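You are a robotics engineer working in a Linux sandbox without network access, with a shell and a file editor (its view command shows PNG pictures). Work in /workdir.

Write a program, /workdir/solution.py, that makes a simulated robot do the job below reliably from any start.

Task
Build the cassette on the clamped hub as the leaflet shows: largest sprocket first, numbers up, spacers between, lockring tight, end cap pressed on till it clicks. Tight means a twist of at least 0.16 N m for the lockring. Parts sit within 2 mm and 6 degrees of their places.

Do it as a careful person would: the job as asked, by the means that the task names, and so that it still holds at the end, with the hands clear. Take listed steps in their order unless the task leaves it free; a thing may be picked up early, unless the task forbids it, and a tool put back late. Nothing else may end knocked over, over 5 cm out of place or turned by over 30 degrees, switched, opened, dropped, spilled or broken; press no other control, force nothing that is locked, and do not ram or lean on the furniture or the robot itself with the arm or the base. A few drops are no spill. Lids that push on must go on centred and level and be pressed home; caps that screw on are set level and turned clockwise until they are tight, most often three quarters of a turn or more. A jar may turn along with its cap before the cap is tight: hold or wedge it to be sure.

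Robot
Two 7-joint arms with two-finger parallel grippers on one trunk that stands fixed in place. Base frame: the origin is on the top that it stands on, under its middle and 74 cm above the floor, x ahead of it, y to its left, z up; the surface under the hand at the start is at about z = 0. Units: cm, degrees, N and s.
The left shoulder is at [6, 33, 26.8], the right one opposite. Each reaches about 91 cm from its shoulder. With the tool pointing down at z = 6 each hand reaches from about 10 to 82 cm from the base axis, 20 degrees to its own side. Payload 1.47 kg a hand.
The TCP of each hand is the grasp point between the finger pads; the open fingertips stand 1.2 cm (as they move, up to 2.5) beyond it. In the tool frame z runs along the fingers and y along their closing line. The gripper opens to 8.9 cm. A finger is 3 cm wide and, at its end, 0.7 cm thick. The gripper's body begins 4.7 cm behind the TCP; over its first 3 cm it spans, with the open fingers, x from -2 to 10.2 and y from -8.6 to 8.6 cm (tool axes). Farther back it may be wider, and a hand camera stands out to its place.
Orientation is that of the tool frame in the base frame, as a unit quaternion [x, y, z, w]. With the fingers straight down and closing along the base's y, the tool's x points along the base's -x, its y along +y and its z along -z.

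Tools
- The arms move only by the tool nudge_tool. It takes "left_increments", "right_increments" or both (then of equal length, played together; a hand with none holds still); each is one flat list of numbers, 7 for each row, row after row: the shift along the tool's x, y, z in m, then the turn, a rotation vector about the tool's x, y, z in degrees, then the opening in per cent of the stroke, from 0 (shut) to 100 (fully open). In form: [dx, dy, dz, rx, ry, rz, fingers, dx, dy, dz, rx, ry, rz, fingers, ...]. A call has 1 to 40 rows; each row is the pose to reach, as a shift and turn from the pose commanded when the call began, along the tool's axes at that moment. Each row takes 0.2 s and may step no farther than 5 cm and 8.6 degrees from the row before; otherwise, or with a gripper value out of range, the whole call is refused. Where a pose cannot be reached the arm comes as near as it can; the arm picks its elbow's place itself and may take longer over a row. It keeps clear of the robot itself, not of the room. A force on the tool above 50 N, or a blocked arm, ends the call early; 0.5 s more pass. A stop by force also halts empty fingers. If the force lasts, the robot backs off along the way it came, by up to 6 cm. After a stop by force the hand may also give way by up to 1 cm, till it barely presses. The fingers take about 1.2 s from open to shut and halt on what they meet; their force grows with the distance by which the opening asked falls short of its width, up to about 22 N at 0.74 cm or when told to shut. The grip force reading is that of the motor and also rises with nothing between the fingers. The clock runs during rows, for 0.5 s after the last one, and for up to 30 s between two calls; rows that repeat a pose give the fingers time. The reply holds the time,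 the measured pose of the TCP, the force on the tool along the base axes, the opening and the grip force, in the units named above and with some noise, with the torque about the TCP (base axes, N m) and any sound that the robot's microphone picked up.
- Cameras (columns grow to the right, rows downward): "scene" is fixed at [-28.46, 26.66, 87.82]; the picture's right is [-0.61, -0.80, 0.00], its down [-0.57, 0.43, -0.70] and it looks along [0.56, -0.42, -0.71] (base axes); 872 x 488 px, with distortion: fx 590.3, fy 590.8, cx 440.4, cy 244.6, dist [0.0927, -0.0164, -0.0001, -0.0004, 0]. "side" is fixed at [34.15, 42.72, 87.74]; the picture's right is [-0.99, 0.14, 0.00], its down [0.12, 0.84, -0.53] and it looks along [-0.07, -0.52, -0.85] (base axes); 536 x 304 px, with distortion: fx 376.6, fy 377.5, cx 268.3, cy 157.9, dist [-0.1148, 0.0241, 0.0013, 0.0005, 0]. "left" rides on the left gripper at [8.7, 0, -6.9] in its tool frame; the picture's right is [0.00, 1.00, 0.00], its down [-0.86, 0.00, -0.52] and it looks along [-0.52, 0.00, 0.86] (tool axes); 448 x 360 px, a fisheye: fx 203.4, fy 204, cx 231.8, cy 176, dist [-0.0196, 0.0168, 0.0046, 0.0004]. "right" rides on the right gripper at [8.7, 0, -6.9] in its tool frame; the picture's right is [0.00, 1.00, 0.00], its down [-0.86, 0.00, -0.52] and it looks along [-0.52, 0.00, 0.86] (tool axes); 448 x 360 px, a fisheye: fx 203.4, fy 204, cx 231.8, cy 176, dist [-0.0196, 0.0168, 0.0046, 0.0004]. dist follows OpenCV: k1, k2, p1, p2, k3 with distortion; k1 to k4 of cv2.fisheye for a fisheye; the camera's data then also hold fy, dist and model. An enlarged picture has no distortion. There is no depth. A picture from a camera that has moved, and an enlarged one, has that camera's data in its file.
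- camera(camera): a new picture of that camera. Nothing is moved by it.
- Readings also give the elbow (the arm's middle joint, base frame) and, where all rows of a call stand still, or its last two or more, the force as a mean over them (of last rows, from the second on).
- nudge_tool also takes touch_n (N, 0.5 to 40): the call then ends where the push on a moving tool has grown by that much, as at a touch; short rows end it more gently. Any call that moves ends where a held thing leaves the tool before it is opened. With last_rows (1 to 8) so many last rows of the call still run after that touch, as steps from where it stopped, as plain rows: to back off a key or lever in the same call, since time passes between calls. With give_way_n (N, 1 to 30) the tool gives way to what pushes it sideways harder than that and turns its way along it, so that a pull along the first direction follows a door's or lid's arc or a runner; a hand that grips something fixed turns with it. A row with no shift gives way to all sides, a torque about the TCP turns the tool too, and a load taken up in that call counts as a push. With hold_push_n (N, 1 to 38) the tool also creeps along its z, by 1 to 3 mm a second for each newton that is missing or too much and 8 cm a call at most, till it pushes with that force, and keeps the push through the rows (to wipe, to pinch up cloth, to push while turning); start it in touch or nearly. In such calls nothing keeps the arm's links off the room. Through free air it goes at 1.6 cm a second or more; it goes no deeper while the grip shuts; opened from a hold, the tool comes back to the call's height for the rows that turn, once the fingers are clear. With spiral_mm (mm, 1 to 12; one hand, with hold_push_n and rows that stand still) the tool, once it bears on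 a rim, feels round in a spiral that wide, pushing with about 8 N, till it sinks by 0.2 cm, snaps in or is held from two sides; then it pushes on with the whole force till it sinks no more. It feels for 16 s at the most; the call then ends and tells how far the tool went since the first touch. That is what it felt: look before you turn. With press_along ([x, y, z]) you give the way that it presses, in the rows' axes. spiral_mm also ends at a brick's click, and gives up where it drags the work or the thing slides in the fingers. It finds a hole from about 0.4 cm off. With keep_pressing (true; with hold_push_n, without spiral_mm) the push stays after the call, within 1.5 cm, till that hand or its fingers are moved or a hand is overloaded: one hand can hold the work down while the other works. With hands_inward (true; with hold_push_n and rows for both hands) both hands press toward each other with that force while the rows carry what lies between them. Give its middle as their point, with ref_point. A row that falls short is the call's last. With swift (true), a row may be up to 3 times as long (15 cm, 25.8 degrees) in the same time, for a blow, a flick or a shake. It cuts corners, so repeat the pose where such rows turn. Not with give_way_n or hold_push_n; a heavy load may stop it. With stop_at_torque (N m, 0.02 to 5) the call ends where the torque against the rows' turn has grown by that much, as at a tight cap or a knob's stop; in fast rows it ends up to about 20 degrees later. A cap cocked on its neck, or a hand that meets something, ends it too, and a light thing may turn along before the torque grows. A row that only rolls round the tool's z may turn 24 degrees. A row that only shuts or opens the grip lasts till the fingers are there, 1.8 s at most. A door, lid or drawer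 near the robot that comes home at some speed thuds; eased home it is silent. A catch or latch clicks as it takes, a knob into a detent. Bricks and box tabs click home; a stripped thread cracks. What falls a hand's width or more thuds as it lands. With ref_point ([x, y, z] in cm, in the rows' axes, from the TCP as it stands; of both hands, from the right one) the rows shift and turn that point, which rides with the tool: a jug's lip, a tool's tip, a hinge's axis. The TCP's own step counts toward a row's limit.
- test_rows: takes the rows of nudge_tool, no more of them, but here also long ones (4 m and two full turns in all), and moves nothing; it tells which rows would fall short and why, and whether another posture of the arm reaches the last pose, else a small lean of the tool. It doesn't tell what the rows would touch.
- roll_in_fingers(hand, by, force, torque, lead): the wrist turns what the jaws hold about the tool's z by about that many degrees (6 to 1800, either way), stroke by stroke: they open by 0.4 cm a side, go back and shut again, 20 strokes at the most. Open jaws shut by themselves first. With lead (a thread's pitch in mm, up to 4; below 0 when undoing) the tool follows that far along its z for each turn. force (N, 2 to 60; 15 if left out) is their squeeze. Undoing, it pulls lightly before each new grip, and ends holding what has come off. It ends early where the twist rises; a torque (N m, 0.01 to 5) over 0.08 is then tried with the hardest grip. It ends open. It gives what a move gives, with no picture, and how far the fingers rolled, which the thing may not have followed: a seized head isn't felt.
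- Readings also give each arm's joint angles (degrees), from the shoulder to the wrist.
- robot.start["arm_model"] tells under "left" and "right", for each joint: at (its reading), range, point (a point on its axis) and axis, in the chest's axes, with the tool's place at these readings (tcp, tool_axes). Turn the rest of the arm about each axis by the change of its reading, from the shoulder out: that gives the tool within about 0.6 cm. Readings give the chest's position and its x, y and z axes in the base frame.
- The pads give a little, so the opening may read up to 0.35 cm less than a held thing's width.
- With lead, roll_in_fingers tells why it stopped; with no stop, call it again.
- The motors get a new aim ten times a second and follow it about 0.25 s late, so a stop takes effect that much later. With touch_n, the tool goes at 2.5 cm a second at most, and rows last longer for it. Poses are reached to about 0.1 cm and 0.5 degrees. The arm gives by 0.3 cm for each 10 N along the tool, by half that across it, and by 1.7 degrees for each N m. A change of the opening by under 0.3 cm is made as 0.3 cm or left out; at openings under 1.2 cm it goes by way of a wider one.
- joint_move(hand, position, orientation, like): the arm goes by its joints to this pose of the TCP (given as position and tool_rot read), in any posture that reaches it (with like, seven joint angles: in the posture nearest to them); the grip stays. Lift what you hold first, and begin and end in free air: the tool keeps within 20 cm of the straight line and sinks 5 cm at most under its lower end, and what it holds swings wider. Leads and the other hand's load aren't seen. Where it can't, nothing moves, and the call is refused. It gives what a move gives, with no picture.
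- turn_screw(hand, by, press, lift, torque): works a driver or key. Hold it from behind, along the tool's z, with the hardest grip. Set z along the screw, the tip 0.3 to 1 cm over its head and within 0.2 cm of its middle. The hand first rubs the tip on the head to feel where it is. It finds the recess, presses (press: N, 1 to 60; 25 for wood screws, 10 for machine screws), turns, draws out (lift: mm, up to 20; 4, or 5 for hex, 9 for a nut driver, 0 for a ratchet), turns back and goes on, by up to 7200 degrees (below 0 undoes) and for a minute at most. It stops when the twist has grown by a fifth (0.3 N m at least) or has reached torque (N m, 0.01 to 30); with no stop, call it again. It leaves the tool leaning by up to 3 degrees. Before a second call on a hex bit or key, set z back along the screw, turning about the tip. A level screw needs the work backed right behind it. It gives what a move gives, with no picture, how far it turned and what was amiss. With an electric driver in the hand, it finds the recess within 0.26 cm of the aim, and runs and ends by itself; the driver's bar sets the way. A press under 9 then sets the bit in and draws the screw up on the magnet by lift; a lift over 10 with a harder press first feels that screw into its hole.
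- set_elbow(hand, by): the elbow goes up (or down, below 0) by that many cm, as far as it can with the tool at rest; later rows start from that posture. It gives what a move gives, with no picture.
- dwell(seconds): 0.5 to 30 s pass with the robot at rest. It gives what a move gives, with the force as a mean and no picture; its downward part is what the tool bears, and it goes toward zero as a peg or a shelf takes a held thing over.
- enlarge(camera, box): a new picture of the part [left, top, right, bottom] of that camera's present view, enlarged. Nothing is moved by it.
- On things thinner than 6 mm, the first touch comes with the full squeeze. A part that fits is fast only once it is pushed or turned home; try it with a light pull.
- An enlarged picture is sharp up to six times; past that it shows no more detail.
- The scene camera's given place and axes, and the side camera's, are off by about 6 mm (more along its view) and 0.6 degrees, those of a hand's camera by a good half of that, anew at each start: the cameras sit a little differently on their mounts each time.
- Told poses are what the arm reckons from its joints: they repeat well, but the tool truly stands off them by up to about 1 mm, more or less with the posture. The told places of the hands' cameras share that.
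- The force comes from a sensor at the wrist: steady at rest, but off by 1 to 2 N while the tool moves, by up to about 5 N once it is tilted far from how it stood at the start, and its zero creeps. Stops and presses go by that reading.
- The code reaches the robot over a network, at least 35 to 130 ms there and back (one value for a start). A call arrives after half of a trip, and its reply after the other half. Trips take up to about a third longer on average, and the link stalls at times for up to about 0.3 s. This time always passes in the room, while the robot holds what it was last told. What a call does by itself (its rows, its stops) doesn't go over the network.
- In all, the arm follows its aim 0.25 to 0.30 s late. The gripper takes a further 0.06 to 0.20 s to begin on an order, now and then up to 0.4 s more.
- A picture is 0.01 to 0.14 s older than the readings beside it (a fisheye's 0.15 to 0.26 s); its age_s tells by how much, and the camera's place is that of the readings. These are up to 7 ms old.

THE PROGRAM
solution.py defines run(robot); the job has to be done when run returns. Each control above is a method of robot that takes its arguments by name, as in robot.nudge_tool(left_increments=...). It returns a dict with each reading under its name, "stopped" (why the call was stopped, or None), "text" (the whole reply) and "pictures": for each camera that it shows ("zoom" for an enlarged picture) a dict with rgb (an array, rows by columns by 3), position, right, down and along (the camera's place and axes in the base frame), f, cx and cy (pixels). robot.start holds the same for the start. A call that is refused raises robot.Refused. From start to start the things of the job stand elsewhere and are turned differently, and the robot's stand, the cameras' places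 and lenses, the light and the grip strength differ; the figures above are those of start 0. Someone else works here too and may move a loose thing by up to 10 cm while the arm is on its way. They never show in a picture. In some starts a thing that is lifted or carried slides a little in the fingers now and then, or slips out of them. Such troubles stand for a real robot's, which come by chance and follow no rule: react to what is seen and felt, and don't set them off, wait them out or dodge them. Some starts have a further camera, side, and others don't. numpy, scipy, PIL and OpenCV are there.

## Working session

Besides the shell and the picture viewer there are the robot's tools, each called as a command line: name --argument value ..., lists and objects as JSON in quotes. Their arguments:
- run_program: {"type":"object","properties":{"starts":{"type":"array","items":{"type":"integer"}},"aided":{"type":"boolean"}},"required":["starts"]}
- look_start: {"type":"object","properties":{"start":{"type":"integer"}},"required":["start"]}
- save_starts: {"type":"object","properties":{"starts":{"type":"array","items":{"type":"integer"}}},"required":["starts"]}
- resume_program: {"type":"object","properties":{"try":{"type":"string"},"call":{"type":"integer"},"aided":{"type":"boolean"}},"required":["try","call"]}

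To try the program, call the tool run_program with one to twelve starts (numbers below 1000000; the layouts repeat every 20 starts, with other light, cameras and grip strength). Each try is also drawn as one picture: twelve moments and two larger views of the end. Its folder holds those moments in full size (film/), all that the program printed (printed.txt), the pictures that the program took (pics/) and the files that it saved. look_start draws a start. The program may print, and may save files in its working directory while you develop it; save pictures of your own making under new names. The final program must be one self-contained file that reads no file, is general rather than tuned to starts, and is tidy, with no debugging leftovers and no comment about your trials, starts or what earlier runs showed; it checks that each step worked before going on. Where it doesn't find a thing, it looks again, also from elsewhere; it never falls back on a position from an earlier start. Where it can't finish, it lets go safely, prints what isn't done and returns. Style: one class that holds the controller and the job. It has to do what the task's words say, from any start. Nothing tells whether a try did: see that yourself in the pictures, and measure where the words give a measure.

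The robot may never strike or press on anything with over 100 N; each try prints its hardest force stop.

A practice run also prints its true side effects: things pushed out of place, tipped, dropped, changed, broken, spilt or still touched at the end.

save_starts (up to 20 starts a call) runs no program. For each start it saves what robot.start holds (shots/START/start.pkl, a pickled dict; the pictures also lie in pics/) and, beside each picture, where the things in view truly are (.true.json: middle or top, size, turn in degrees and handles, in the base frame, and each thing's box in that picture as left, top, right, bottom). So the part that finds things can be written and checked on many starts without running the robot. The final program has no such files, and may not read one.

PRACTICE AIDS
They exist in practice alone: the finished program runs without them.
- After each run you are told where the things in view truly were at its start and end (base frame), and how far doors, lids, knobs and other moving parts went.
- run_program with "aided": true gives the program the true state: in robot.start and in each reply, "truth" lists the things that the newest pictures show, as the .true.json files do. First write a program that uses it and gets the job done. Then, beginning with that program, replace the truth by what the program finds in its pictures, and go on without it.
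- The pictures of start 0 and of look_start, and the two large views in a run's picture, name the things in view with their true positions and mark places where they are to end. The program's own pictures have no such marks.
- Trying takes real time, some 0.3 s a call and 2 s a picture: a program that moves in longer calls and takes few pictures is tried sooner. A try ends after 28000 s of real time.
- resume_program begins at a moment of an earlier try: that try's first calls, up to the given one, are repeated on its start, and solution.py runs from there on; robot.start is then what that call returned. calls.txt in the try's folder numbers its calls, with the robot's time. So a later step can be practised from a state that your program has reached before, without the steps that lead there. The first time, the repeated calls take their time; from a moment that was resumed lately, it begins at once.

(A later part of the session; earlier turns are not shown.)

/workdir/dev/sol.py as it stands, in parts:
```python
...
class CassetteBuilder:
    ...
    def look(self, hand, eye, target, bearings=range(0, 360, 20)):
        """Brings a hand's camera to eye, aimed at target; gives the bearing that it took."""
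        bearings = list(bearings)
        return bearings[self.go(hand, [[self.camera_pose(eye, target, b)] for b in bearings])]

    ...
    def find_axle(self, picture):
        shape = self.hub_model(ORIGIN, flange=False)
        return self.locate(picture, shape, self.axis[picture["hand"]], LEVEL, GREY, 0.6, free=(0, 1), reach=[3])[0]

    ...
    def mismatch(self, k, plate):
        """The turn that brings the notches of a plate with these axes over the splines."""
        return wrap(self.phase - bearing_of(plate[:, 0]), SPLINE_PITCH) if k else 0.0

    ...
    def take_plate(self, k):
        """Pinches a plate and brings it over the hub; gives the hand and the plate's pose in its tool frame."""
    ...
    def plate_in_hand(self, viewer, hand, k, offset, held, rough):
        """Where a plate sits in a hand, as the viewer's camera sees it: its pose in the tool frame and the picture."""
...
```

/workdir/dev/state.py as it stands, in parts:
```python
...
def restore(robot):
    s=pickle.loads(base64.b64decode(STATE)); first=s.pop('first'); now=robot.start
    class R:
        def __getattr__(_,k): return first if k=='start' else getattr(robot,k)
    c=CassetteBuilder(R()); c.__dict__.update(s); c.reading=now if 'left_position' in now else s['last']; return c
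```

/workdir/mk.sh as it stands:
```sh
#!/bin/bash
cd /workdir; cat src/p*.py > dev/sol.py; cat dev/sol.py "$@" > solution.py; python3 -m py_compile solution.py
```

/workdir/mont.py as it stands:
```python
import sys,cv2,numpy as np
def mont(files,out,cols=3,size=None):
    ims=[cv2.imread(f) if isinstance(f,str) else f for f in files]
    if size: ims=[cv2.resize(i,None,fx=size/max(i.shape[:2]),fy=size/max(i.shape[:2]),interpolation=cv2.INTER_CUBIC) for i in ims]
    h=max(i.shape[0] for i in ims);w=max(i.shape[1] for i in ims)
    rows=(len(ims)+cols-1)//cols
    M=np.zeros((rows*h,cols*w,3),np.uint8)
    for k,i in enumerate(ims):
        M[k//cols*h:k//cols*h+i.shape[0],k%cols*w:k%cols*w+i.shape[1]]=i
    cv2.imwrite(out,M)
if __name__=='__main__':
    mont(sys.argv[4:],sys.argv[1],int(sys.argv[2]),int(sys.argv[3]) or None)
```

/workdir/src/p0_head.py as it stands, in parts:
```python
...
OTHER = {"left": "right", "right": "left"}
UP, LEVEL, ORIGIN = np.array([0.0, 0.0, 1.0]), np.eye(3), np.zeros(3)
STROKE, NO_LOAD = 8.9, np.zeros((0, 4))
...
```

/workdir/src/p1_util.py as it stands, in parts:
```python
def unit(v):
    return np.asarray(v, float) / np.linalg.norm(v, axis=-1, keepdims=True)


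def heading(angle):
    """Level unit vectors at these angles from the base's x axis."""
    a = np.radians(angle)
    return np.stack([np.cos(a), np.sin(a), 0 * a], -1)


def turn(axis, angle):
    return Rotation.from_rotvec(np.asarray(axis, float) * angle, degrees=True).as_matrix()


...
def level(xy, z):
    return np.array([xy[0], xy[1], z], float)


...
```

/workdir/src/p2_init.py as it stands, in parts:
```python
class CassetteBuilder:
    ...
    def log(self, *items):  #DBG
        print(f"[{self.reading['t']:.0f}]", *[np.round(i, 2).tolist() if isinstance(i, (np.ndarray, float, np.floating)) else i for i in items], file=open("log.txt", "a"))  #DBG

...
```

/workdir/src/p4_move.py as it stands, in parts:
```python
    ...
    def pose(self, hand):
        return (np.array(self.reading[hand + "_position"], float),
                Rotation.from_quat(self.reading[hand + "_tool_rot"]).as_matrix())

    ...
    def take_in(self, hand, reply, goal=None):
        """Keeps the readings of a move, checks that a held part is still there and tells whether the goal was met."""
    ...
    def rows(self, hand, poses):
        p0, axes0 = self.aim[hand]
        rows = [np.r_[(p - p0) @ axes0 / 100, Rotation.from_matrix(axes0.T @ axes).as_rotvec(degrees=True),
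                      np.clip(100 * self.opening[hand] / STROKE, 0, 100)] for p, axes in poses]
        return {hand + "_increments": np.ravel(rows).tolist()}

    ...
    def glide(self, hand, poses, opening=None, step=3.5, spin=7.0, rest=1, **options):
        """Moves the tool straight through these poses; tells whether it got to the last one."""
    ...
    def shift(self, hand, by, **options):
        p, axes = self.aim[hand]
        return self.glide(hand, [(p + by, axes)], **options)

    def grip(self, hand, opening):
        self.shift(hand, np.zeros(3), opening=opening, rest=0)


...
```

```bash
cd /workdir && cat src/pa_ring.py src/pb_job.py
```

```text
    # ------------------------------------------------------------------ round parts

    @staticmethod
    def rim_track(name, top, lean, bearing):
        """The way to take a round part by its rim; leaning fingers hold it near their lower edge."""
        axes = turn(upright(bearing)[:, 1], lean) @ upright(bearing)
        along, high, aside = axes[:, 2], axes[:, 0] * np.sign(axes[2, 0]), min(1, abs(lean) / 25)
        tips = top + UP * ((1.5 - aside) * high[2] - ROUND[name][5]) + high * aside
        grasp = tips - along * finger_reach(2 * ROUND[name][0])
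        return [(grasp + p, axes) for p in (-along * 8, -along * 4, ORIGIN, UP * 1.5, UP * 1.5 - along * 4)]

    def take_round(self, name, tops):
        """Takes the handiest of some round parts, striking it from the list; gives the hand and its pose in the tool."""
        radius = ROUND[name][0]
        for leans in ([0], [0, 15, -15, 25, -25, 35, -35, 45, -45]):
            holds = [(n, lean, b) for n in range(len(tops)) for lean in leans for b in range(0, 360, 20)]
            tracks = [self.rim_track(name, tops[n], lean, b) for n, lean, b in holds]
            if min(self.costs(hand, tracks, 2 * radius + 1).min() for hand in HANDS) < 150:
                break
        beside = [any(0 < np.linalg.norm(top - tops[n]) < 7 and abs(unit(top - tops[n]) @ track[0][1][:, 1]) > 0.7
                      for top in tops) for (n, _, _), track in zip(holds, tracks)]
        extra = 4 * np.abs([lean for _, lean, _ in holds]) + 40 * np.array(beside)
        hand, best = self.send(tracks, 2 * radius + (1 if name == "spacer" else 1.6), extra)
        n, lean, bearing = holds[best]
        guess = tops.pop(n)
        self.glide(hand, tracks[best][1:2])
        top, _, share = self.find_round(self.snap(hand, guess, radius + 1.6), name, guess, 1.3)
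        self.log('take', name, hand, lean, bearing, top, top - guess, share)  #DBG
        if share < 0.55 or abs(top[2] - guess[2]) > 0.5:
            raise RuntimeError(f"the {name} is not where it was seen")
        track = self.rim_track(name, top, lean, bearing)
        self.pick(hand, track, 2 * radius - 0.22, 2 * radius + 0.2)
        grasp, axes = track[2]
        self.load[hand] = np.array([[*(top - grasp - UP * ROUND[name][2] / 2) @ axes, radius + 0.4]])
        return hand, (top - grasp) @ axes, axes.T

    def round_in_hand(self, hand, name, offset, held):
        """Where a round part sits in the fingers: the middle of its top and its axes, in the tool frame."""
        p, axes = self.pose(hand)
        picture = self.snap(hand, p + axes @ offset, ROUND[name][0] + 1.3)
        top, part, share = max((self.find_round(picture, name, p + axes @ offset, 1.0, turn(axes[:, 1], tilt) @ axes @ held, True)
                                for tilt in (0, 15, -15)), key=share_of)
        self.log('in hand', name, 'slide', (top - p) @ axes - offset, np.degrees(part[:2, 2]), share)  #DBG
        if share < 0.45:
            raise RuntimeError(f"the {name} does not show in the fingers")
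        return (top - p) @ axes, axes.T @ part

    def set_round(self, hand, name, offset, held, start, rest, force):
        """Lines a held round part up with the hub, its top at the height start, and lowers it toward the height rest.

        It is let go once it is within 0.3 cm of that, or as near as the fingertips allow.
        """
        above = AXLE_TOP + ROUND[name][4] * (name != "spacer") + 1.9
        turns = [turn(UP, b) @ held.T for b in range(0, 360, 20)]
        tracks = [[(level(self.axis[hand], z) - a @ offset, a) for z in (above + 2.5, above, rest)] for a in turns]
        self.glide(hand, tracks[self.go(hand, tracks)][1:2])
        for n in range(4):
            offset, held = self.round_in_hand(hand, name, offset, held)
            axis, axes = self.find_stack(hand), self.pose(hand)[1]
            tilt = np.degrees(np.cross(axes @ held[:, 2], UP))
            axes = turn(tilt, np.linalg.norm(tilt) > 3) @ axes
            goal = rest
            if name == "spacer":
                tips = axes[2] @ (UP * finger_reach(self.width(hand)) - offset) - 1.5 * abs(axes[2, 0])
                goal = rest - SPACER_THICK - tips
            self.glide(hand, [(level(axis, z) - axes @ offset, axes) for z in (above - 0.8, start)], rest=0, step=1.5)
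            self.glide(hand, [(level(axis, goal - 0.3) - axes @ offset, axes)], step=0.25, touch_n=force)
            height = (self.pose(hand)[0] + axes @ offset)[2] - goal
            self.log('set', name, height, axis[2], self.reading[hand + '_ft_force'])  #DBG
            if height < 0.3 or n == 3:
                break
            self.glide(hand, [(level(axis, above) - axes @ offset, axes)], step=1.5)
        self.placed.add(name)
        self.let_go(hand, 2 * ROUND[name][0] + 0.9)
        self.glide(hand, [(level(self.aim[hand][0], 20.5), axes)])

    def spacer_lies_flat(self, hand, top):
        guess = level(self.axis[hand], top)
        picture = self.snap(hand, guess, 3.4)
        eye = self.eye(picture, guess)
        shape = round_edges("spacer", eye, hole=False)
        shape = shape[unit(shape.mean(1)[:, :2]) @ unit(eye[:2]) > -0.4]
        found, _, share = self.locate(picture, shape, guess, LEVEL, GREY, 0.3, free=(0, 1), reach=[4])
        self.log('spacer lies', found - guess, share)  #DBG
        return share > 0.7 and np.linalg.norm(found - guess) < 0.3

    def fit_spacer(self, k):
        hand, top = self.nearer_hand(), seat(k) + PLATE_THICK / 2 + SPACER_THICK
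        if "spacer" not in self.placed:
            if not self.spacers:
                self.spacers = next(filter(None, map(self.pegged_spacers, self.viewpoints())), [])
            if not self.spacers:
                raise RuntimeError("no spacer is to be seen")
            try:
                hand, offset, held = self.take_round("spacer", self.spacers)
            except RuntimeError:
                self.spacers = []
                raise
            self.set_round(hand, "spacer", offset, held, 15.3, top, 5)
            if self.spacer_lies_flat(hand, top):
                return self.placed.remove("spacer")
        for n in range(4):
            rub = (ORIGIN, 0) if n else None
            if self.press(hand, top, 3.75, 6, rub, range(90 * n, 90 * n + (60 if n else 360), 20)) < 0.15:
                return self.placed.remove("spacer")
        raise RuntimeError("the spacer does not go home")

    def take_loose(self, name):
        """Finds a round part on the bench and takes it."""
        for picture in self.viewpoints():
            found = [self.find_round(picture, name, guess, 1.0) for guess in self.loose_guesses(picture, name)[:5]]
            self.log('loose', name, [(np.round(f[0], 1).tolist(), round(f[2], 2)) for f in found])  #DBG
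            for top, _, share in sorted(found, key=share_of, reverse=True):
                if share > 0.7:
                    sight = top - self.camera(picture)[0]
                    rise = ROUND[name][4] - top[2]
                    if abs(rise) < 6:
                        return self.take_round(name, [top + sight * rise / sight[2]])
        raise RuntimeError(f"the {name} is not to be seen")

    def twist_held(self, hand):
        """The twist in N m that the gripped lockring bears when the fingers try to turn it on."""
        self.grip(hand, 0)
        slack, twists = self.reading[hand + "_moment"][2], []
        for _ in range(4):
            p, axes = self.aim[hand]
            self.glide(hand, [(p, turn(UP, -2) @ axes)], spin=1, rest=2)
            twists.append(self.reading[hand + "_moment"][2] - slack)
        self.grip(hand, 5.2)
        self.log('twists', np.array(twists))  #DBG
        return np.median(twists)

    def fit_lockring(self):
        hand = self.nearer_hand()
        if "lockring" not in self.placed:
            hand, offset, held = self.take_loose("lockring")
            self.set_round(hand, "lockring", offset, held, 17.0, LOCKRING_SET, 6)
        self.park(OTHER[hand])
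        self.grip(hand, 5.2)
        tracks = self.hub_tracks(hand, (22, 20, 17))
        track = tracks[self.go(hand, tracks)]
        self.glide(hand, track[1:2])
        axis, axes = self.find_stack(hand), track[0][1]
        for n in range(5):
            tips = level(axis, max(LOCKRING_SET - 0.2 * n, LOCKRING_TIGHT + 0.1) - 0.7)
            self.glide(hand, [(tips + UP * finger_reach(3.8), axes)], opening=5.2, touch_n=5)
            reply = self.robot.roll_in_fingers(hand=hand, by=720, lead=1.0, torque=0.22)
            self.take_in(hand, reply)
            self.log('roll', reply['fingers rolled'], reply['stopped'], reply['text'].split('strokes')[1][:150], self.pose(hand)[0])  #DBG
            axes = upright(bearing_of(self.aim[hand][1][:, 0]))
            if reply["fingers rolled"] < 715 or n == 4:
                self.glide(hand, [(tips + UP * finger_reach(3.8), axes)], opening=5.2, touch_n=5)
                if self.twist_held(hand) > 0.185:
                    break
        else:
            raise RuntimeError("the lockring does not come tight")
        self.shift(hand, 4 * UP)
        if self.press(hand, LOCKRING_TIGHT, 2.5) > 0.2:
            raise RuntimeError("the lockring is tight but not down on the sprockets")

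    def fit_cap(self):
        hand = self.nearer_hand()
        if "end cap" not in self.placed:
            hand, offset, held = self.take_loose("end cap")
            self.heard = ""
            self.set_round(hand, "end cap", offset, held, 18.6, CAP_HOME + 0.6, 9)
        for force in (18, 24, 30):
            if self.press(hand, CAP_HOME, 0.3, force) < 0.25 and ("snap" in self.heard or "click" in self.heard):
                return
        raise RuntimeError("the end cap does not click home")

    # ------------------------------------------------------------------ the job

    def clear_hands(self):
        """Draws both hands clear of the work and puts down whatever they hold."""
        for hand in sorted(HANDS, key=lambda hand: not self.opening[hand]):
            with suppress(RuntimeError, self.robot.Refused):
                if not self.opening[hand] and self.clearance(hand, self.joints(hand))[0] < 2:
                    self.shift(hand, 5 * UP, step=1.5)
                    self.log('lifted clear')  #DBG
                if not self.opening[hand] and hand in self.source:
                    self.put_back(hand)
            with suppress(RuntimeError, self.robot.Refused):
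                self.back_off(hand)
                self.park(hand)
        self.carried = None

    def persist(self, name, step):
        """Tries a step until it has worked; tells whether it did."""
        for attempt in range(6):
            try:
                self.log('STEP', name)  #DBG
                step()
                return True
            except (RuntimeError, self.robot.Refused) as trouble:
                print(f"{name}: {trouble}")
                self.log('TROUBLE', name, trouble)  #DBG
                self.on_trouble()  #DBG
                self.clear_hands()
        return False

    def on_trouble(self):  #DBG
        pass  #DBG

    def steps(self):
        steps = [("survey", self.survey)]
        for k, (teeth, _) in enumerate(PLATES):
            steps.append((f"{teeth}-tooth sprocket" if teeth else "spoke guard", partial(self.fit_plate, k)))
            if 0 < k < len(PLATES) - 1:
                steps.append((f"spacer {k}", partial(self.fit_spacer, k)))
        return steps + [("lockring", self.fit_lockring), ("end cap", self.fit_cap)]

    def build(self):
        steps = self.steps()
        while steps and self.persist(*steps[0]):
            steps.pop(0)
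            self.checkpoint(len(steps))  #DBG
        self.clear_hands()
        print("Not done: " + ", ".join(name for name, _ in steps) if steps else "The cassette is built.")

    def checkpoint(self, n):  #DBG
        import pickle  #DBG
        d = {k: v for k, v in self.__dict__.items() if k not in ('robot', 'reading', 'log', 'wide')}  #DBG
        d['last'] = {k: v for k, v in self.reading.items() if k not in ('pictures', 'truth')}  #DBG
        d['first'] = {**d['last'], 'pictures': {h: {**self.robot.start['pictures'][h], 'rgb': np.zeros((360, 448, 0), np.uint8)} for h in HANDS}}  #DBG
        pickle.dump(d, open(f'left{n}.pkl', 'wb'))  #DBG


def run(robot):
    CassetteBuilder(robot).build()
```

```bash
cd /workdir && cat lg.sh emb.sh; ls runs | tail -8; ls runs/033_start104 | head -40; grep -n "STEP\|feed\|in hand\|press\|on hub\|TROUBLE" runs/033_start104/log.txt | head -60 | cut -c1-200
```

```text
#!/bin/bash
# compact log of a run: lg.sh dir [from-regex] [lines]
sed -n "/${2:-.}/,\$p" runs/$1/log.txt | grep -v '] jm' | awk '!/glide/ || /stopped|sound|reach/' | sed -E "s/np.float64//g; s/, \[[0-9.]+, [0-9.]+, 0\.[23]\]\)/)/g; s/stopped in row ([0-9]+) .*/STOP\1/; s/sprocket //g" | cut -c1-${4:-210} | head -${3:-70}
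#!/bin/bash
# emb.sh run name -> dev/state.py, prints the call number
python3 - "$@" <<'P'
import sys,pickle,base64
d,n=sys.argv[1:3]; b=open(f'runs/{d}/{n}.pkl','rb').read(); s=pickle.loads(b)
open('dev/state.py','w').write(f"\nimport base64,pickle\nSTATE={base64.b64encode(b)!r}\ndef restore(robot):\n    s=pickle.loads(base64.b64decode(STATE)); first=s.pop('first'); now=robot.start\n    class R:\n        def __getattr__(_,k): return first if k=='start' else getattr(robot,k)\n    c=CassetteBuilder(R()); c.__dict__.update(s); c.reading=now if 'left_position' in now else s['last']; return c\n")
L=[l.split() for l in open(f'runs/{d}/calls.txt')]
print([l for l in L if abs(float(l[1])-s['last']['t'])<.16])
P
027_start0
028_start0
029_start0
030_start0
031_start0
032_start0
033_start101
033_start104
calls.txt
film
film.png
left17.pkl
left18.pkl
left19.pkl
left20.pkl
log.txt
pics
printed.txt
solution.py
1:[0] STEP survey
51:[50] STEP spoke guard
70:[79] in hand 0 slide [0.01, 0.09, 0.23] [-0.05, -0.59, 0.13] 0.78
71:[79] feed 0 [0.05, 0.14, 17.36] 0.0
74:[82] in hand 0 slide [0.01, -0.02, -0.0] [-0.04, -0.04, 0.16] 0.78
75:[82] feed 0 [0.03, -0.03, 15.71] 0.0
88:[102] press 10.52 0.02 None
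90:[103] STEP 32-tooth sprocket
111:[129] in hand 1 slide [-0.1, -0.01, -0.26] [-0.57, 0.19, -0.19] 0.77
112:[129] feed 1 [0.09, 0.28, 17.34] -0.47
115:[131] in hand 1 slide [-0.03, -0.01, 0.06] [0.07, 0.08, 0.05] 0.77
116:[131] feed 1 [0.04, -0.02, 15.68] 0.09
128:[149] press 10.98 0.02 None
130:[151] STEP spacer 1
147:[172] in hand spacer slide [0.07, 0.02, -0.1] [0.11, -0.8] 0.78
160:[187] press 11.24 0.0 None
162:[189] STEP 28-tooth sprocket
182:[211] in hand 2 slide [-0.2, -0.02, -0.05] [-0.41, -0.08, -0.16] 0.72
183:[211] feed 2 [0.15, 0.12, 17.26] -0.25
186:[214] in hand 2 slide [0.03, -0.04, -0.0] [-0.57, -0.01, 0.17] 0.68
187:[214] feed 2 [-0.02, -0.01, 15.71] -0.27
191:[218] in hand 2 slide [0.04, -0.03, 0.07] [-0.25, -0.01, -0.1] 0.66
192:[218] feed 2 [-0.03, -0.04, 15.63] -0.19
196:[221] in hand 2 slide [-0.05, 0.06, -0.08] [0.13, 0.08, -0.44] 0.67
197:[221] feed 2 [0.11, 0.11, 15.52] 0.0
201:[225] in hand 2 slide [0.01, -0.0, 0.03] [-0.09, -0.11, 0.24] 0.66
202:[225] feed 2 [0.01, 0.05, 15.63] -0.03
216:[242] press 11.42 3.25 None
227:[248] on hub 2 [-0.16, -0.08, 2.18] [0.08, 9.19] 1.71 0.19
237:[267] press 11.42 3.25 (array([0., 0., 0.]), 12)
242:[272] on hub 2 [-0.05, -0.18, 2.01] [-0.78, 2.45] -9.64 0.16
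251:[288] press 11.42 3.44 (array([0., 0., 0.]), -12)
256:[293] on hub 2 [-0.11, -0.14, 2.23] [0.91, 3.27] 1.28 0.18
265:[311] press 11.42 3.52 (array([0., 0., 0.]), 12)
270:[316] on hub 2 [0.26, 0.25, -0.32] [-1.74, 1.52] -16.95 0.19
280:[337] press 11.42 3.26 (array([0., 0., 0.]), -12)
285:[342] on hub 2 [-0.02, -0.01, 3.6] [0.79, 0.18] -19.48 0.18
295:[359] press 11.42 3.48 (array([0., 0., 0.]), 12)
300:[364] on hub 2 [-0.03, 0.07, 0.28] [3.21, 1.88] 19.53 0.19
301:[364] TROUBLE 28-tooth sprocket the plate does not go home
304:[370] STEP 28-tooth sprocket
310:[377] press 11.42 3.47 None
315:[382] on hub 2 [0.01, 0.05, 1.01] [-2.34, 3.89] 19.96 0.2
324:[398] press 11.42 3.22 (array([0., 0., 0.]), 12)
329:[403] on hub 2 [-0.04, -0.04, 3.31] [1.71, -1.77] -0.11 0.2
338:[419] press 11.42 3.2 (array([0., 0., 0.]), -12)
343:[424] on hub 2 [-0.03, -0.03, 3.44] [-0.69, -1.6] 0.04 0.17
352:[443] press 11.42 3.24 (array([0., 0., 0.]), 12)
357:[448] on hub 2 [-0.02, 0.05, 3.67] [1.15, -1.16] 19.43 0.21
366:[465] press 11.42 3.22 (array([0., 0., 0.]), -12)
371:[469] on hub 2 [0.04, 0.03, -0.03] [2.49, 0.91] 19.94 0.2
380:[487] press 11.42 3.5 (array([0., 0., 0.]), 12)
385:[492] on hub 2 [-0.06, -0.01, 3.42] [-2.09, 0.03] -0.05 0.19
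386:[492] TROUBLE 28-tooth sprocket the plate does not go home
388:[496] STEP 28-tooth sprocket
394:[502] press 11.42 3.43 None
399:[507] on hub 2 [-0.06, -0.03, 3.41] [-2.33, 0.15] -0.17 0.19
408:[523] press 11.42 3.25 (array([0., 0., 0.]), 12)
413:[528] on hub 2 [-0.04, -0.05, 3.44] [-1.5, -2.11] -0.11 0.2
422:[544] press 11.42 3.25 (array([0., 0., 0.]), -12)
```

```bash
cd /workdir && grep -n "STEP\|feed\|in hand\|press\|on hub\|TROUBLE\|small at" runs/033_start101/log.txt | cut -c1-170 | head -130
```

```text
1:[0] STEP survey
49:[50] STEP spoke guard
67:[72] in hand 0 slide [0.05, 0.09, -0.02] [0.13, -0.24, -0.13] 0.84
68:[72] feed 0 [-0.03, 0.06, 17.42] 0.0
71:[75] in hand 0 slide [-0.01, 0.01, -0.05] [0.04, -0.01, -0.01] 0.85
72:[75] feed 0 [-0.06, -0.03, 15.72] 0.0
85:[94] press 10.52 0.1 None
87:[95] STEP 32-tooth sprocket
106:[120] in hand 1 slide [0.1, -0.01, -0.01] [0.39, -0.05, -0.22] 0.8
107:[120] feed 1 [0.03, 0.07, 17.27] -0.07
110:[123] in hand 1 slide [-0.03, -0.01, -0.01] [0.01, 0.01, 0.18] 0.79
111:[123] feed 1 [-0.03, -0.03, 15.72] -0.09
124:[141] press 10.98 0.11 None
126:[142] STEP spacer 1
142:[163] in hand spacer slide [0.05, -0.02, -0.07] [0.18, -0.26] 0.88
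155:[178] press 11.24 0.09 None
157:[180] STEP 28-tooth sprocket
177:[208] in hand 2 slide [0.07, 0.02, -0.07] [0.44, 0.13, -0.03] 0.72
178:[208] feed 2 [-0.01, 0.04, 17.34] -0.12
181:[211] in hand 2 slide [0.01, 0.04, -0.03] [0.61, 0.01, 0.03] 0.67
182:[211] feed 2 [-0.04, -0.0, 15.74] -0.12
186:[215] in hand 2 slide [0.0, 0.01, 0.02] [-0.08, -0.01, 0.25] 0.63
187:[215] feed 2 [-0.09, -0.05, 15.67] 0.05
191:[218] in hand 2 slide [0.03, -0.02, -0.0] [0.25, 0.09, -0.13] 0.65
192:[218] feed 2 [0.02, -0.07, 15.56] -0.34
205:[238] press 11.42 0.08 None
207:[239] STEP spacer 2
224:[263] in hand spacer slide [-0.02, 0.12, 0.02] [0.13, -0.4] 0.89
237:[277] press 11.67 -0.03 None
239:[278] STEP 25-tooth sprocket
258:[303] in hand 3 slide [0.11, 0.03, -0.1] [1.02, -0.1, -0.27] 0.68
259:[303] feed 3 [0.05, 0.09, 17.35] -0.04
262:[306] in hand 3 slide [0.01, -0.07, 0.01] [-0.28, 0.02, -0.05] 0.68
263:[306] feed 3 [-0.02, -0.01, 15.64] -0.06
275:[325] press 11.85 0.03 None
277:[326] STEP spacer 3
294:[348] in hand spacer slide [0.01, -0.05, -0.04] [-0.17, -0.51] 0.88
307:[361] press 12.1 -0.03 None
309:[363] STEP 22-tooth sprocket
329:[386] in hand 4 slide [0.22, -0.04, -0.03] [0.85, 0.04, 0.07] 0.64
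330:[386] feed 4 [0.13, 0.1, 17.27] -0.15
333:[389] in hand 4 slide [-0.02, -0.01, 0.03] [-1.81, 0.03, 0.83] 0.56
334:[389] feed 4 [-0.04, -0.05, 15.68] -0.18
338:[393] in hand 4 slide [0.0, 0.02, -0.07] [-0.29, 0.17, -0.02] 0.58
339:[393] feed 4 [-0.07, 0.09, 15.73] 0.05
351:[410] press 12.28 0.07 None
353:[411] STEP spacer 4
369:[429] in hand spacer slide [0.01, 0.02, 0.04] [0.23, -0.25] 0.82
382:[442] press 12.54 0.05 None
384:[444] STEP 20-tooth sprocket
403:[465] in hand 5 slide [0.15, 0.05, -0.02] [1.05, -0.03, -1.07] 0.58
404:[465] feed 5 [-0.11, -0.07, 17.35] 0.26
407:[468] in hand 5 slide [-0.02, -0.01, 0.01] [-2.19, 0.03, -0.18] 0.5
408:[468] feed 5 [0.02, 0.0, 15.69] 0.23
420:[485] press 12.72 -0.05 None
422:[486] STEP spacer 5
439:[508] in hand spacer slide [-0.19, -0.17, -0.03] [0.22, -0.21] 0.9
452:[521] press 12.98 -0.03 None
454:[522] STEP 18-tooth sprocket
487:[551] in hand 6 slide [-0.09, -0.02, -0.1] [-0.36, 0.43, -0.48] 0.48
489:[553] in hand 6 slide [-0.01, -0.01, -0.02] [0.21, -0.39, 0.68] 0.51
495:[562] in hand 6 slide [-0.01, 0.05, 0.07] [0.47, -0.0, 0.24] 0.68
498:[565] in hand 6 slide [-0.03, 0.01, -0.0] [-0.03, -0.08, -0.03] 0.68
502:[570] small at -0.01 [0.4, -2.2, 3.8]
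510:[580] press 13.16 0.01 None
512:[581] STEP spacer 6
528:[600] in hand spacer slide [0.01, -0.03, -0.11] [0.27, -0.07] 0.85
541:[613] press 13.41 -0.01 None
543:[614] STEP 16-tooth sprocket
565:[642] in hand 7 slide [-0.16, -0.0, -0.14] [-0.0, 0.07, -0.13] 0.5
567:[645] in hand 7 slide [-0.03, 0.04, 0.05] [-0.14, -0.37, 0.62] 0.48
573:[654] in hand 7 slide [0.03, -0.0, -0.01] [0.76, -0.03, 0.43] 0.62
576:[657] in hand 7 slide [0.01, 0.02, 0.02] [0.1, 0.17, 0.09] 0.62
580:[661] small at 0.08 [0.3, -0.2, 3.9]
588:[670] press 13.59 0.02 None
590:[672] STEP spacer 7
606:[694] in hand spacer slide [-0.01, -0.03, -0.02] [0.08, -0.33] 0.91
619:[705] press 13.84 -0.02 None
621:[706] STEP 14-tooth sprocket
640:[732] in hand 8 slide [-0.11, -0.08, 0.09] [-0.14, -0.54, 1.09] 0.43
642:[734] in hand 8 slide [-0.0, -0.01, -0.03] [0.44, 0.6, -1.09] 0.4
643:[734] in hand 8 slide [-0.0, -0.05, -0.06] [0.32, 0.79, -1.39] 0.39
644:[734] in hand 8 slide [-0.0, -0.01, -0.03] [0.44, 0.56, -1.02] 0.41
652:[747] in hand 8 slide [0.01, -0.0, -0.01] [-0.02, 0.18, -0.05] 0.55
655:[750] in hand 8 slide [0.01, -0.04, 0.0] [0.09, 0.09, 0.05] 0.61
659:[754] small at -0.02 [-1.0, 0.4, 1.3]
667:[763] press 14.02 -0.1 None
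669:[764] STEP spacer 8
685:[780] in hand spacer slide [0.12, -0.06, -0.03] [0.35, 0.09] 0.88
698:[792] press 14.28 -0.13 None
700:[793] STEP 12-tooth sprocket
720:[817] in hand 9 slide [0.08, 0.06, 0.0] [0.09, 0.85, 0.66] 0.45
722:[820] in hand 9 slide [0.0, -0.0, -0.02] [0.04, -0.37, -0.75] 0.45
728:[828] in hand 9 slide [-0.02, -0.01, -0.01] [0.08, -0.16, 0.01] 0.62
731:[831] in hand 9 slide [0.01, -0.01, 0.02] [-0.0, 0.11, 0.0] 0.64
735:[834] small at 0.03 [0.6, -0.8, 2.3]
743:[843] press 14.46 -0.04 None
745:[844] STEP lockring
761:[860] TROUBLE lockring the lockring is not where it was seen
766:[867] STEP lockring
780:[880] TROUBLE lockring the lockring is not where it was seen
785:[888] STEP lockring
800:[906] TROUBLE lockring the lockring is not where it was seen
804:[912] STEP lockring
818:[927] TROUBLE lockring the lockring is not where it was seen
823:[933] STEP lockring
838:[949] TROUBLE lockring the lockring is not where it was seen
843:[955] STEP lockring
863:[973] TROUBLE lockring the lockring is not where it was seen
```

```bash
cd /workdir && sed -n '178,207p' runs/033_start104/log.txt | cut -c1-200; ./emb.sh 033_start104 left17; cat dev/xh.py; cat dev/off.py; ls dev
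```

```text
[205] glide right [25.55, -46.69, 44.29] err [0.01, 0.03, 0.02] w 8.88 F [0.3, 0.0, 0.0]  []
[207] jm right [42.26, -17.82, 43.78] [-35.62, -43.01, 45.19, 112.08, 11.74, 79.59, 61.2] dq 1.32 None
[209] jm right [31.9, 16.07, 25.59] [-36.34, -46.02, 90.38, 109.27, 23.59, 54.08, 50.21] dq 0.26 None
[211] glide right [31.9, 16.07, 25.59] err [0.04, 0.02, -0.01] w 8.88 F [0.5, 0.3, 0.5]  []
[211] in hand 2 slide [-0.2, -0.02, -0.05] [-0.41, -0.08, -0.16] 0.72
[211] feed 2 [0.15, 0.12, 17.26] -0.25
[211] glide left [36.47, 21.03, 17.99] err [-0.02, -0.06, -0.03] w 0.15 F [0.2, -0.3, -1.0]  []
[212] glide left [36.47, 21.03, 16.39] err [-0.02, 0.0, -0.03] w 0.15 F [0.3, -0.3, -1.3]  []
[214] in hand 2 slide [0.03, -0.04, -0.0] [-0.57, -0.01, 0.17] 0.68
[214] feed 2 [-0.02, -0.01, 15.71] -0.27
[214] glide left [36.49, 21.03, 15.95] err [-0.03, -0.04, -0.02] w 0.15 F [0.2, -0.4, -1.1]  []
[215] glide left [36.49, 21.03, 14.15] err [0.02, 0.02, 1.23] w 0.15 F [0.2, -0.7, 0.0] stopped in row 5 (left hand): the force on the tool changed by as much []
[217] glide left [36.49, 21.03, 16.35] err [-0.0, 0.02, -0.04] w 0.15 F [0.0, -0.2, -1.4]  []
[218] in hand 2 slide [0.04, -0.03, 0.07] [-0.25, -0.01, -0.1] 0.66
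[218] feed 2 [-0.03, -0.04, 15.63] -0.19
[218] glide left [36.54, 21.09, 15.98] err [-0.02, -0.01, -0.04] w 0.15 F [0.3, -0.4, -0.9]  []
[219] glide left [36.54, 21.09, 14.18] err [-0.05, -0.03, 1.33] w 0.15 F [0.3, -0.7, 0.0] stopped in row 4 (left hand): the force on the tool changed by as much []
[220] glide left [36.54, 21.09, 16.38] err [0.05, 0.04, -0.1] w 0.15 F [0.2, -0.2, -1.0]  []
[221] in hand 2 slide [-0.05, 0.06, -0.08] [0.13, 0.08, -0.44] 0.67
[221] feed 2 [0.11, 0.11, 15.52] 0.0
[221] glide left [36.48, 21.02, 16.06] err [0.07, 0.05, -0.05] w 0.15 F [0.1, -0.2, -1.0]  []
[222] glide left [36.48, 21.02, 14.26] err [0.07, -0.01, 1.23] w 0.15 F [0.4, -0.2, 1.5] stopped in row 4 (left hand): the force on the tool changed by as much []
[224] glide left [36.48, 21.02, 16.46] err [0.02, 0.06, -0.01] w 0.15 F [0.1, -0.2, -1.2]  []
[225] in hand 2 slide [0.01, -0.0, 0.03] [-0.09, -0.11, 0.24] 0.66
[225] feed 2 [0.01, 0.05, 15.63] -0.03
[225] glide left [36.49, 21.03, 16.12] err [-0.02, 0.02, -0.03] w 0.15 F [0.0, -0.3, -1.0]  []
[226] glide left [36.49, 21.03, 14.32] err [-0.01, -0.01, 1.33] w 0.15 F [0.4, -0.7, 0.9] stopped in row 4 (left hand): the force on the tool changed by as much []
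[227] glide left [36.49, 21.03, 16.52] err [-0.01, 0.01, -0.03] w 0.15 F [0.1, -0.3, -1.1]  []
[228] glide left [36.49, 21.03, 16.52] err [-0.0, 0.02, -0.03] w 0.81 F [0.0, -0.4, -0.6]  []
[230] glide left [37.26, 25.26, 17.26] err [-0.05, 0.02, 0.06] w 0.81 F [0.2, -0.4, -0.3]  []
[['150', '188.6', 's', 'nudge_tool']]

HUBS={0:(26,-9),1:(31,11),2:(26,1),3:(26,-4),4:(36,16),5:(31,-9),6:(36,16),7:(36,16),8:(26,1),9:(31,11),10:(36,6),11:(36,6),12:(36,-4),13:(26,-4),14:(36,16),15:(31,11),16:(36,-14),17:(31,1),18:(36,16),19:(31,-4)}
import pickle,os
def save(c,name):
    d={k:v for k,v in c.__dict__.items() if k not in ('robot','reading','log')}
    d['last']={k:v for k,v in c.reading.items() if k not in ('pictures','truth')}; d['first']={**d['last'],'pictures':{h:{**c.robot.start['pictures'][h],'rgb':np.zeros((360,448,0),np.uint8)} for h in HANDS}}
    pickle.dump(d,open(name+'.pkl','wb'))
def truth(c,tag=''):
    r=c.robot.camera(camera='scene')
    T=r.get('truth',[])
    c.log('TRUTH',tag,' '.join(f"{t['centre'][2]}"+(f"(d{np.linalg.norm(np.array(t['centre'][:2])-c.hub[:2]):.1f},t{t['tilt']})" if t['tilt']>1 or np.linalg.norm(np.array(t['centre'][:2])-c.hub[:2])>.17 else '') for t in sorted(T,key=lambda t:t['centre'][2]) if np.linalg.norm(np.array(t['centre'][:2])-c.hub[:2])<5))
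    return T
def prep(robot,s):
    c=CassetteBuilder(robot); W={}
    for h,y in (('left',12),('right',-12)):
        c.park(OTHER[h]); eye=np.array([27,y,47.]); c.look(h,eye,level(eye,0)); W[h]=[c.snap(h,level(eye,0),60)]
    c.hub=np.array([*HUBS[s],0.]); c.boxes=c.room(c.hub)
    c.racked={k:(np.array(m),np.array(n)) for k,(m,n) in TRUE[s]['plates'].items()}
    for h in ('right','left'): c.calibrate(h,W[h])
    c.hub=(c.axis['left']+c.axis['right'])/2
    return c
import sys,glob,json,pickle,time,os; sys.path.insert(0,'/workdir/dev'); sys.path.insert(0,'/workdir'); os.chdir('/workdir')
os.system('cat src/p*.py > dev/sol.py')
from sol import *
from true import TRUE
from mont import mont
np.set_printoptions(precision=2,suppress=True,linewidth=200)
class Fake:
    class Refused(Exception): pass
    def __init__(s,n): s.start=pickle.load(open(f'shots/{n%20}/start.pkl','rb'))
def ctl(n=0):
    c=CassetteBuilder(Fake(n)); c.log=lambda *a: print(*[np.round(i,2) if isinstance(i,(float,np.ndarray)) else i for i in a]); return c
def pic(f,hand='left'):
    j=json.load(open(f[:-4]+'.json')); j['rgb']=cv2.imread(f)[:,:,::-1].copy(); p=CassetteBuilder.develop(hand,j); p['rgb']=j['rgb']; p['file']=f; return p
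def files(d): return sorted(glob.glob(f'runs/{d}/pics/*_zoom.png'))
def draw(c,p,shapes,k=2,col=(0,255,0)):
    im=cv2.resize(p['rgb'][:,:,::-1],None,fx=k,fy=k,interpolation=cv2.INTER_CUBIC)
    for s in shapes:
        for a,b in (c.project(p,s)+.5)*k-.5:
            if np.isfinite([a,b]).all() and np.abs([a,b]).max()<1e4:
                a,b=a*.75+b*.25,a*.25+b*.75; cv2.line(im,tuple(int(v*16) for v in a),tuple(int(v*16) for v in b),col,1,cv2.LINE_AA,4)
    return im
def state(run,name):
    s=pickle.load(open(f'runs/{run}/{name}.pkl','rb')); c=ctl(0); c.robot.start=s.pop('first'); c.__dict__.update(s); c.reading=s['last']; return c
def why(c,hand,track,width,n=150):
    for m,(p,ax) in enumerate(track):
        q=c.rng.uniform([-120, -70, -120, 40, -170, 0, -170], [120, 90, 120, 170, 170, 150, 170],(n,7))
        q,ok=c.inverse(hand,p,ax,q,50); q=q[ok]
        q=q[np.minimum(q - JOINT_RANGE[:, 0], JOINT_RANGE[:, 1] - q).min(1)>13] if len(q) else q
        if not len(q): print('  ',m,'no ik'); continue
        g=c.clearance(hand,q,width,m>0,REST); b=g.argmax(); ce,r,link=c.balls(hand,q[b],width); k=(link>=2)&((link<8)|(m==0))
        bx=[]
        for middle,axes,half in c.boxes:
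            out=np.abs((ce[0,k]-middle)@axes)-half; bx.append((np.linalg.norm(np.maximum(out,0),axis=1)+np.minimum(out.max(1),0)-r[k]).min())
        print('  ',m,len(q),g[b].round(1),q[b].round(),'col',drum_gap(ce[:,link>=3],r[link>=3],COLUMNS).round(1),'drums',drum_gap(ce[:,k],r[k],c.drums()).round(1),'box',np.round(bx,1))
a1.py
a10.py
a2.py
a3.py
a4.py
a5.py
a6.py
a7.py
a8.py
a9.py
cam.py
core1.py
e1.py
e2.py
e3.py
ex.py
kin0.py
lib0.py
mk_true.py
off.py
sol.py
state.py
t1.py
t10.py
t11.py
t12.py
t13.py
t14.py
t15.py
t16.py
t2.py
t3.py
t4.py
t5.py
t6.py
t7.py
t8.py
t9.py
true.py
x1.py
x10.py
x2.py
x3.py
x4.py
x5.py
x6.py
x7.py
x8.py
x9.py
xh.py
```

```bash
cd /workdir && cat > dev/x11.py <<'E'

import time
def run(robot):
    c=restore(robot); k=2; w0=time.time()
    hand,offset,held=c.take_plate(k); viewer=OTHER[hand]
    c.shift(hand,-2.7*UP,rest=0); c.grip(viewer,STROKE); c.look(viewer,level(c.axis[viewer],36),c.axis[viewer])
    H=lambda: (c.pose(hand)[0]+c.pose(hand)[1]@offset)[2]
    first=True
    for tilt,mode,off in [(4,'own',(0,0)),(4,'own',(.1,0)),(4,'own',(0,.12)),(4,'own',(-.1,-.1)),(4,'spi',(.1,0)),(4,'spi',(0,-.12)),(8,'own',(0,0)),(8,'own',(.08,.08)),(2,'own',(0,0)),(2,'own',(0,-.12)),(4,'own',(0,0))]:
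        for n in range(2):
            offset,held,picture=c.plate_in_hand(viewer,hand,k,offset,held,rough=first); first=False
            axle,axes=c.find_axle(picture),c.pose(hand)[1]
            side=unit(np.cross(UP,axes[:,2])); now=np.degrees(np.arcsin(-axes[2,2]))
            axes=turn(UP,c.mismatch(k,axes@held))@turn(side,tilt-now)@axes
            c.glide(hand,[(level(axle,15.6)-axes@offset,axes)],touch_n=4)
        goal=axle+level(off,0)
        c.glide(hand,[(level(goal,15.15)-axes@offset,axes)],rest=0)
        c.glide(hand,[(level(goal,13.9)-axes@offset,axes)],step=.2,touch_n=5)
        h0=H(); h1=h2=None; t0=c.reading['t']
        if h0>14.3:
            if mode=='own':
                a=np.arange(1,40)*40.; r=0.2*np.minimum(a/1200,(1560-a)/360)
                c.glide(hand,[(level(goal,h0-.2)+ri*heading(ai)-(m:=turn(UP,1.2*heading(ai*.37)[1])@axes)@offset,m) for ai,ri in zip(a,r)])
                h1=(round(H(),2),c.reading[hand+'_ft_force'])
                c.glide(hand,[(level(goal,13.9)-axes@offset,axes)],step=.2,touch_n=7)
            else:
                r=robot.nudge_tool(**c.rows(hand,[c.aim[hand]]*3),hold_push_n=5,spiral_mm=3,press_along=(-c.aim[hand][1][2]).tolist())
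                c.take_in(hand,r); h1=r['text'][:400]
            h2=H()
        c.log('TRIAL',tilt,mode,off,'first',h0,'sweep',h1,'then',h2,'dt',c.reading['t']-t0,(c.pose(hand)[0]+c.pose(hand)[1]@offset-axle)[:2],c.reading[hand+'_ft_force'],'wall',time.time()-w0,time.process_time())
        c.glide(hand,[(level(c.aim[hand][0],(level(goal,15.6)-axes@offset)[2]),axes)],step=.4)
E
./mk.sh dev/xh.py dev/state.py dev/x11.py
```

```text
(no output)
```

resume_program --try "033_start104" --call 150

```text
start 104: the program ran to its end; ended at 367 s after 112 calls; force stops 0; side effects: cog is still touched; picture: runs/034_start104/film.png
truly, at the start (base frame, cm): spoke guard middle [47.5, -8.3, 7.7], turned -91.0 degrees; shiny thirty-two-tooth sprocket middle [45.1, 41.0, 7.3], turned -90.0 degrees; sprocket spacer middle [25.8, 27.0, 2.7], turned -84.0 degrees; shiny twenty-eight-tooth sprocket middle [42.6, -8.2, 6.5], turned -91.0 degrees; sprocket spacer middle [23.6, 5.1, 2.7], turned -86.0 degrees; shiny twenty-five-tooth sprocket middle [35.5, 41.0, 5.9], turned -90.0 degrees; sprocket spacer middle [32.2, 27.7, 2.7], turned -84.0 degrees; shiny twenty-two-tooth sprocket middle [40.2, 41.0, 5.3], turned -90.0 degrees; sprocket spacer middle [30.0, 5.6, 2.7], turned -86.0 degrees; shiny twenty-tooth sprocket middle [33.0, -8.1, 4.9], turned -91.0 degrees; sprocket spacer middle [38.5, 28.4, 2.7], turned -84.0 degrees; shiny eighteen-tooth sprocket middle [30.6, 41.0, 4.5], turned -90.0 degrees; sprocket spacer middle [36.4, 6.0, 2.7], turned -86.0 degrees; shiny sixteen-tooth sprocket middle [37.7, -8.1, 4.1], turned -91.0 degrees; sprocket spacer middle [44.9, 29.0, 2.7], turned -84.0 degrees; shiny fourteen-tooth sprocket middle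 [25.8, 41.0, 3.7], turned -90.0 degrees
truly, at the end (base frame, cm): spoke guard middle [35.8, 16.0, 10.4], turned 179.0 degrees; shiny thirty-two-tooth sprocket middle [35.8, 16.0, 10.9], turned 30.0 degrees; sprocket spacer middle [25.8, 27.0, 2.7], turned -84.0 degrees; shiny twenty-eight-tooth sprocket middle [35.8, 16.0, 15.5], turned -10.0 degrees; sprocket spacer middle [23.6, 5.1, 2.7], turned -86.0 degrees; shiny twenty-five-tooth sprocket middle [35.5, 41.0, 5.9], turned -90.0 degrees; sprocket spacer middle [32.2, 27.7, 2.7], turned -84.0 degrees; shiny twenty-two-tooth sprocket middle [40.2, 41.2, 5.3], turned -90.0 degrees; sprocket spacer middle [30.0, 5.6, 2.7], turned -86.0 degrees; shiny twenty-tooth sprocket middle [33.0, -8.2, 4.9], turned -91.0 degrees; sprocket spacer middle [38.5, 28.4, 2.7], turned -84.0 degrees; shiny eighteen-tooth sprocket middle [30.6, 41.0, 4.5], turned -90.0 degrees; sprocket spacer middle [36.4, 6.0, 2.7], turned -86.0 degrees; shiny sixteen-tooth sprocket middle [37.7, -8.1, 4.1], turned -91.0 degrees; sprocket spacer middle [35.8, 16.0, 11.1], turned -103.0 degrees; shiny fourteen-tooth sprocket middle [25.8, 41.0, 3.7], turned -90.0 degrees
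```

```bash
cd /workdir; grep "TRIAL\|LOST" runs/034_start104/log.txt | cut -c1-700; grep "in hand" runs/034_start104/log.txt | cut -c1-100
```

```text
[215] TRIAL 4 own (0, 0) first 13.93 sweep None then None dt 0.0 [-0.03, 0.01] [0.3, -0.4, -0.9] wall 63.1 2.15
[231] TRIAL 4 own (0.1, 0) first 14.65 sweep (np.float64(14.38), [-3.6, 1.0, -0.2]) then 13.87 dt 10.0 [0.01, -0.03] [-3.9, 1.1, 0.3] wall 100.78 2.33
[248] TRIAL 4 own (0, 0.12) first 14.69 sweep (np.float64(14.38), [0.7, -0.9, -1.2]) then 13.9 dt 10.0 [-0.01, 0.03] [1.3, -1.9, -0.6] wall 140.98 2.51
[264] TRIAL 4 own (-0.1, -0.1) first 14.56 sweep (np.float64(14.51), [2.3, -1.8, 4.9]) then 14.5 dt 9.9 [-0.02, -0.09] [0.4, 0.1, 1.3] wall 183.49 2.68
[277] TRIAL 4 spi (0.1, 0) first 14.65 sweep t: 276.8
[291] TRIAL 4 spi (0, -0.12) first 14.57 sweep t: 291.3
[299] TRIAL 8 own (0, 0) first 13.84 sweep None then None dt 0.0 [-0.04, -0.01] [0.2, -0.2, -1.4] wall 287.45 3.17
[316] TRIAL 8 own (0.08, 0.08) first 14.8 sweep (np.float64(14.56), [0.4, -3.5, -1.1]) then 13.88 dt 10.2 [0.04, -0.0] [0.6, -3.3, -0.3] wall 328.13 3.35
[332] TRIAL 2 own (0, 0) first 14.6 sweep (np.float64(14.32), [-2.2, 2.2, -0.7]) then 13.86 dt 10.0 [0.02, 0.01] [0.0, -0.1, -1.6] wall 368.01 3.51
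[349] TRIAL 2 own (0, -0.12) first 14.59 sweep (np.float64(14.51), [-0.6, 2.1, 3.5]) then 13.85 dt 10.0 [-0.0, -0.01] [0.9, 1.3, -1.1] wall 409.33 3.69
[365] TRIAL 4 own (0, 0) first 14.67 sweep (np.float64(14.43), [0.5, -0.5, -1.4]) then 13.89 dt 10.0 [0.04, -0.0] [0.1, 0.0, -1.3] wall 449.45 3.84
[208] in hand 2 slide [-0.18, -0.01, -0.17] [-0.43, -0.16, -0.24] 0.73
[210] in hand 2 slide [0.03, -0.03, 0.0] [-0.54, 0.03, 0.87] 0.67
[216] in hand 2 slide [0.01, 0.03, 0.01] [0.23, -0.05, -0.19] 0.63
[218] in hand 2 slide [-0.04, -0.04, 0.0] [-0.12, -0.0, 0.26] 0.64
[233] in hand 2 slide [-0.0, 0.02, 0.0] [-0.14, -0.2, -0.14] 0.64
[234] in hand 2 slide [-0.01, -0.02, -0.02] [-0.03, -0.01, 0.09] 0.64
[249] in hand 2 slide [-0.0, 0.02, 0.02] [0.43, 0.04, 0.23] 0.61
[250] in hand 2 slide [0.03, 0.01, -0.0] [-0.26, 0.04, 0.2] 0.63
[266] in hand 2 slide [-0.01, -0.05, -0.02] [0.05, 0.06, 0.01] 0.6
[267] in hand 2 slide [0.01, 0.04, -0.0] [-0.05, -0.06, -0.26] 0.62
[279] in hand 2 slide [-0.01, -0.03, 0.02] [0.09, -0.05, 0.01] 0.63
[280] in hand 2 slide [0.0, 0.02, -0.01] [0.05, 0.0, -0.18] 0.66
[294] in hand 2 slide [-0.01, 0.0, 0.01] [-0.07, -0.13, 0.23] 0.64
[295] in hand 2 slide [0.03, -0.05, -0.0] [-0.25, 0.08, -0.83] 0.65
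[301] in hand 2 slide [-0.01, 0.06, 0.0] [-0.33, 0.05, -0.29] 0.64
[302] in hand 2 slide [-0.05, -0.02, 0.0] [0.13, -0.05, 0.35] 0.69
[317] in hand 2 slide [-0.01, 0.03, -0.02] [0.28, -0.13, 0.34] 0.68
[318] in hand 2 slide [0.05, -0.02, 0.01] [0.27, 0.1, 0.49] 0.65
[334] in hand 2 slide [-0.02, 0.01, 0.01] [0.19, -0.09, 0.05] 0.63
[335] in hand 2 slide [0.01, -0.02, -0.03] [0.01, -0.05, -0.01] 0.65
[350] in hand 2 slide [-0.01, -0.0, 0.01] [1.09, -0.08, -0.21] 0.59
[352] in hand 2 slide [0.01, 0.01, 0.02] [-1.37, 0.03, -0.15] 0.62
```

```bash
cd /workdir && grep -A14 "TRIAL 4 spi" runs/034_start104/log.txt | grep -v "joint\|elbow\|chest\|^right" | cut -c1-300; tail -25 runs/034_start104/calls.txt | head -5
```

```text
[277] TRIAL 4 spi (0.1, 0) first 14.65 sweep t: 276.8
left_position: [36.53, 20.94, 12.5]
left_tool_rot: [0.07, 0.737, -0.669, -0.065]
left_ft_force: [0.1, -0.1, 0.4]
left_mean force: [-0.01, -0.21, 0.27]
left_moment: [-0.06, 0.0, 0.0]
left_gripper_width: 0.15
left_gripper_force: 24.5
[277] glide left [36.53, 20.94, 15.91] err [0.0, 0.01, -0.0] w 0.15 F [0.3, -0.2, -1.4]  []
[279] in hand 2 slide [-0.01, -0.03, 0.02] [0.09, -0.05, 0.01] 0.63
[279] glide left [36.51, 20.95, 15.89] err [0.02, -0.01, 0.01] w 0.15 F [0.3, 0.0, -1.2]  []
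--
[291] TRIAL 4 spi (0, -0.12) first 14.57 sweep t: 291.3
left_position: [36.49, 20.95, 12.49]
left_tool_rot: [0.071, 0.735, -0.672, -0.059]
left_ft_force: [0.1, 0.0, 0.6]
left_mean force: [0.25, 0.0, 0.56]
left_moment: [-0.06, 0.01, -0.04]
left_gripper_width: 0.15
left_gripper_force: 24.5
[291] glide left [36.49, 20.95, 15.9] err [0.02, 0.02, -0.02] w 0.15 F [0.1, -0.2, -1.2]  []
[294] in hand 2 slide [-0.01, 0.0, 0.01] [-0.07, -0.13, 0.23] 0.64
[294] glide left [36.51, 20.92, 16.25] err [0.01, 0.01, -0.04] w 0.15 F [0.3, 0.0, -1.0]  []
237 318.6 s enlarge
238 319.6 s nudge_tool
239 320.4 s nudge_tool
240 322.2 s nudge_tool
241 330.8 s nudge_tool
```

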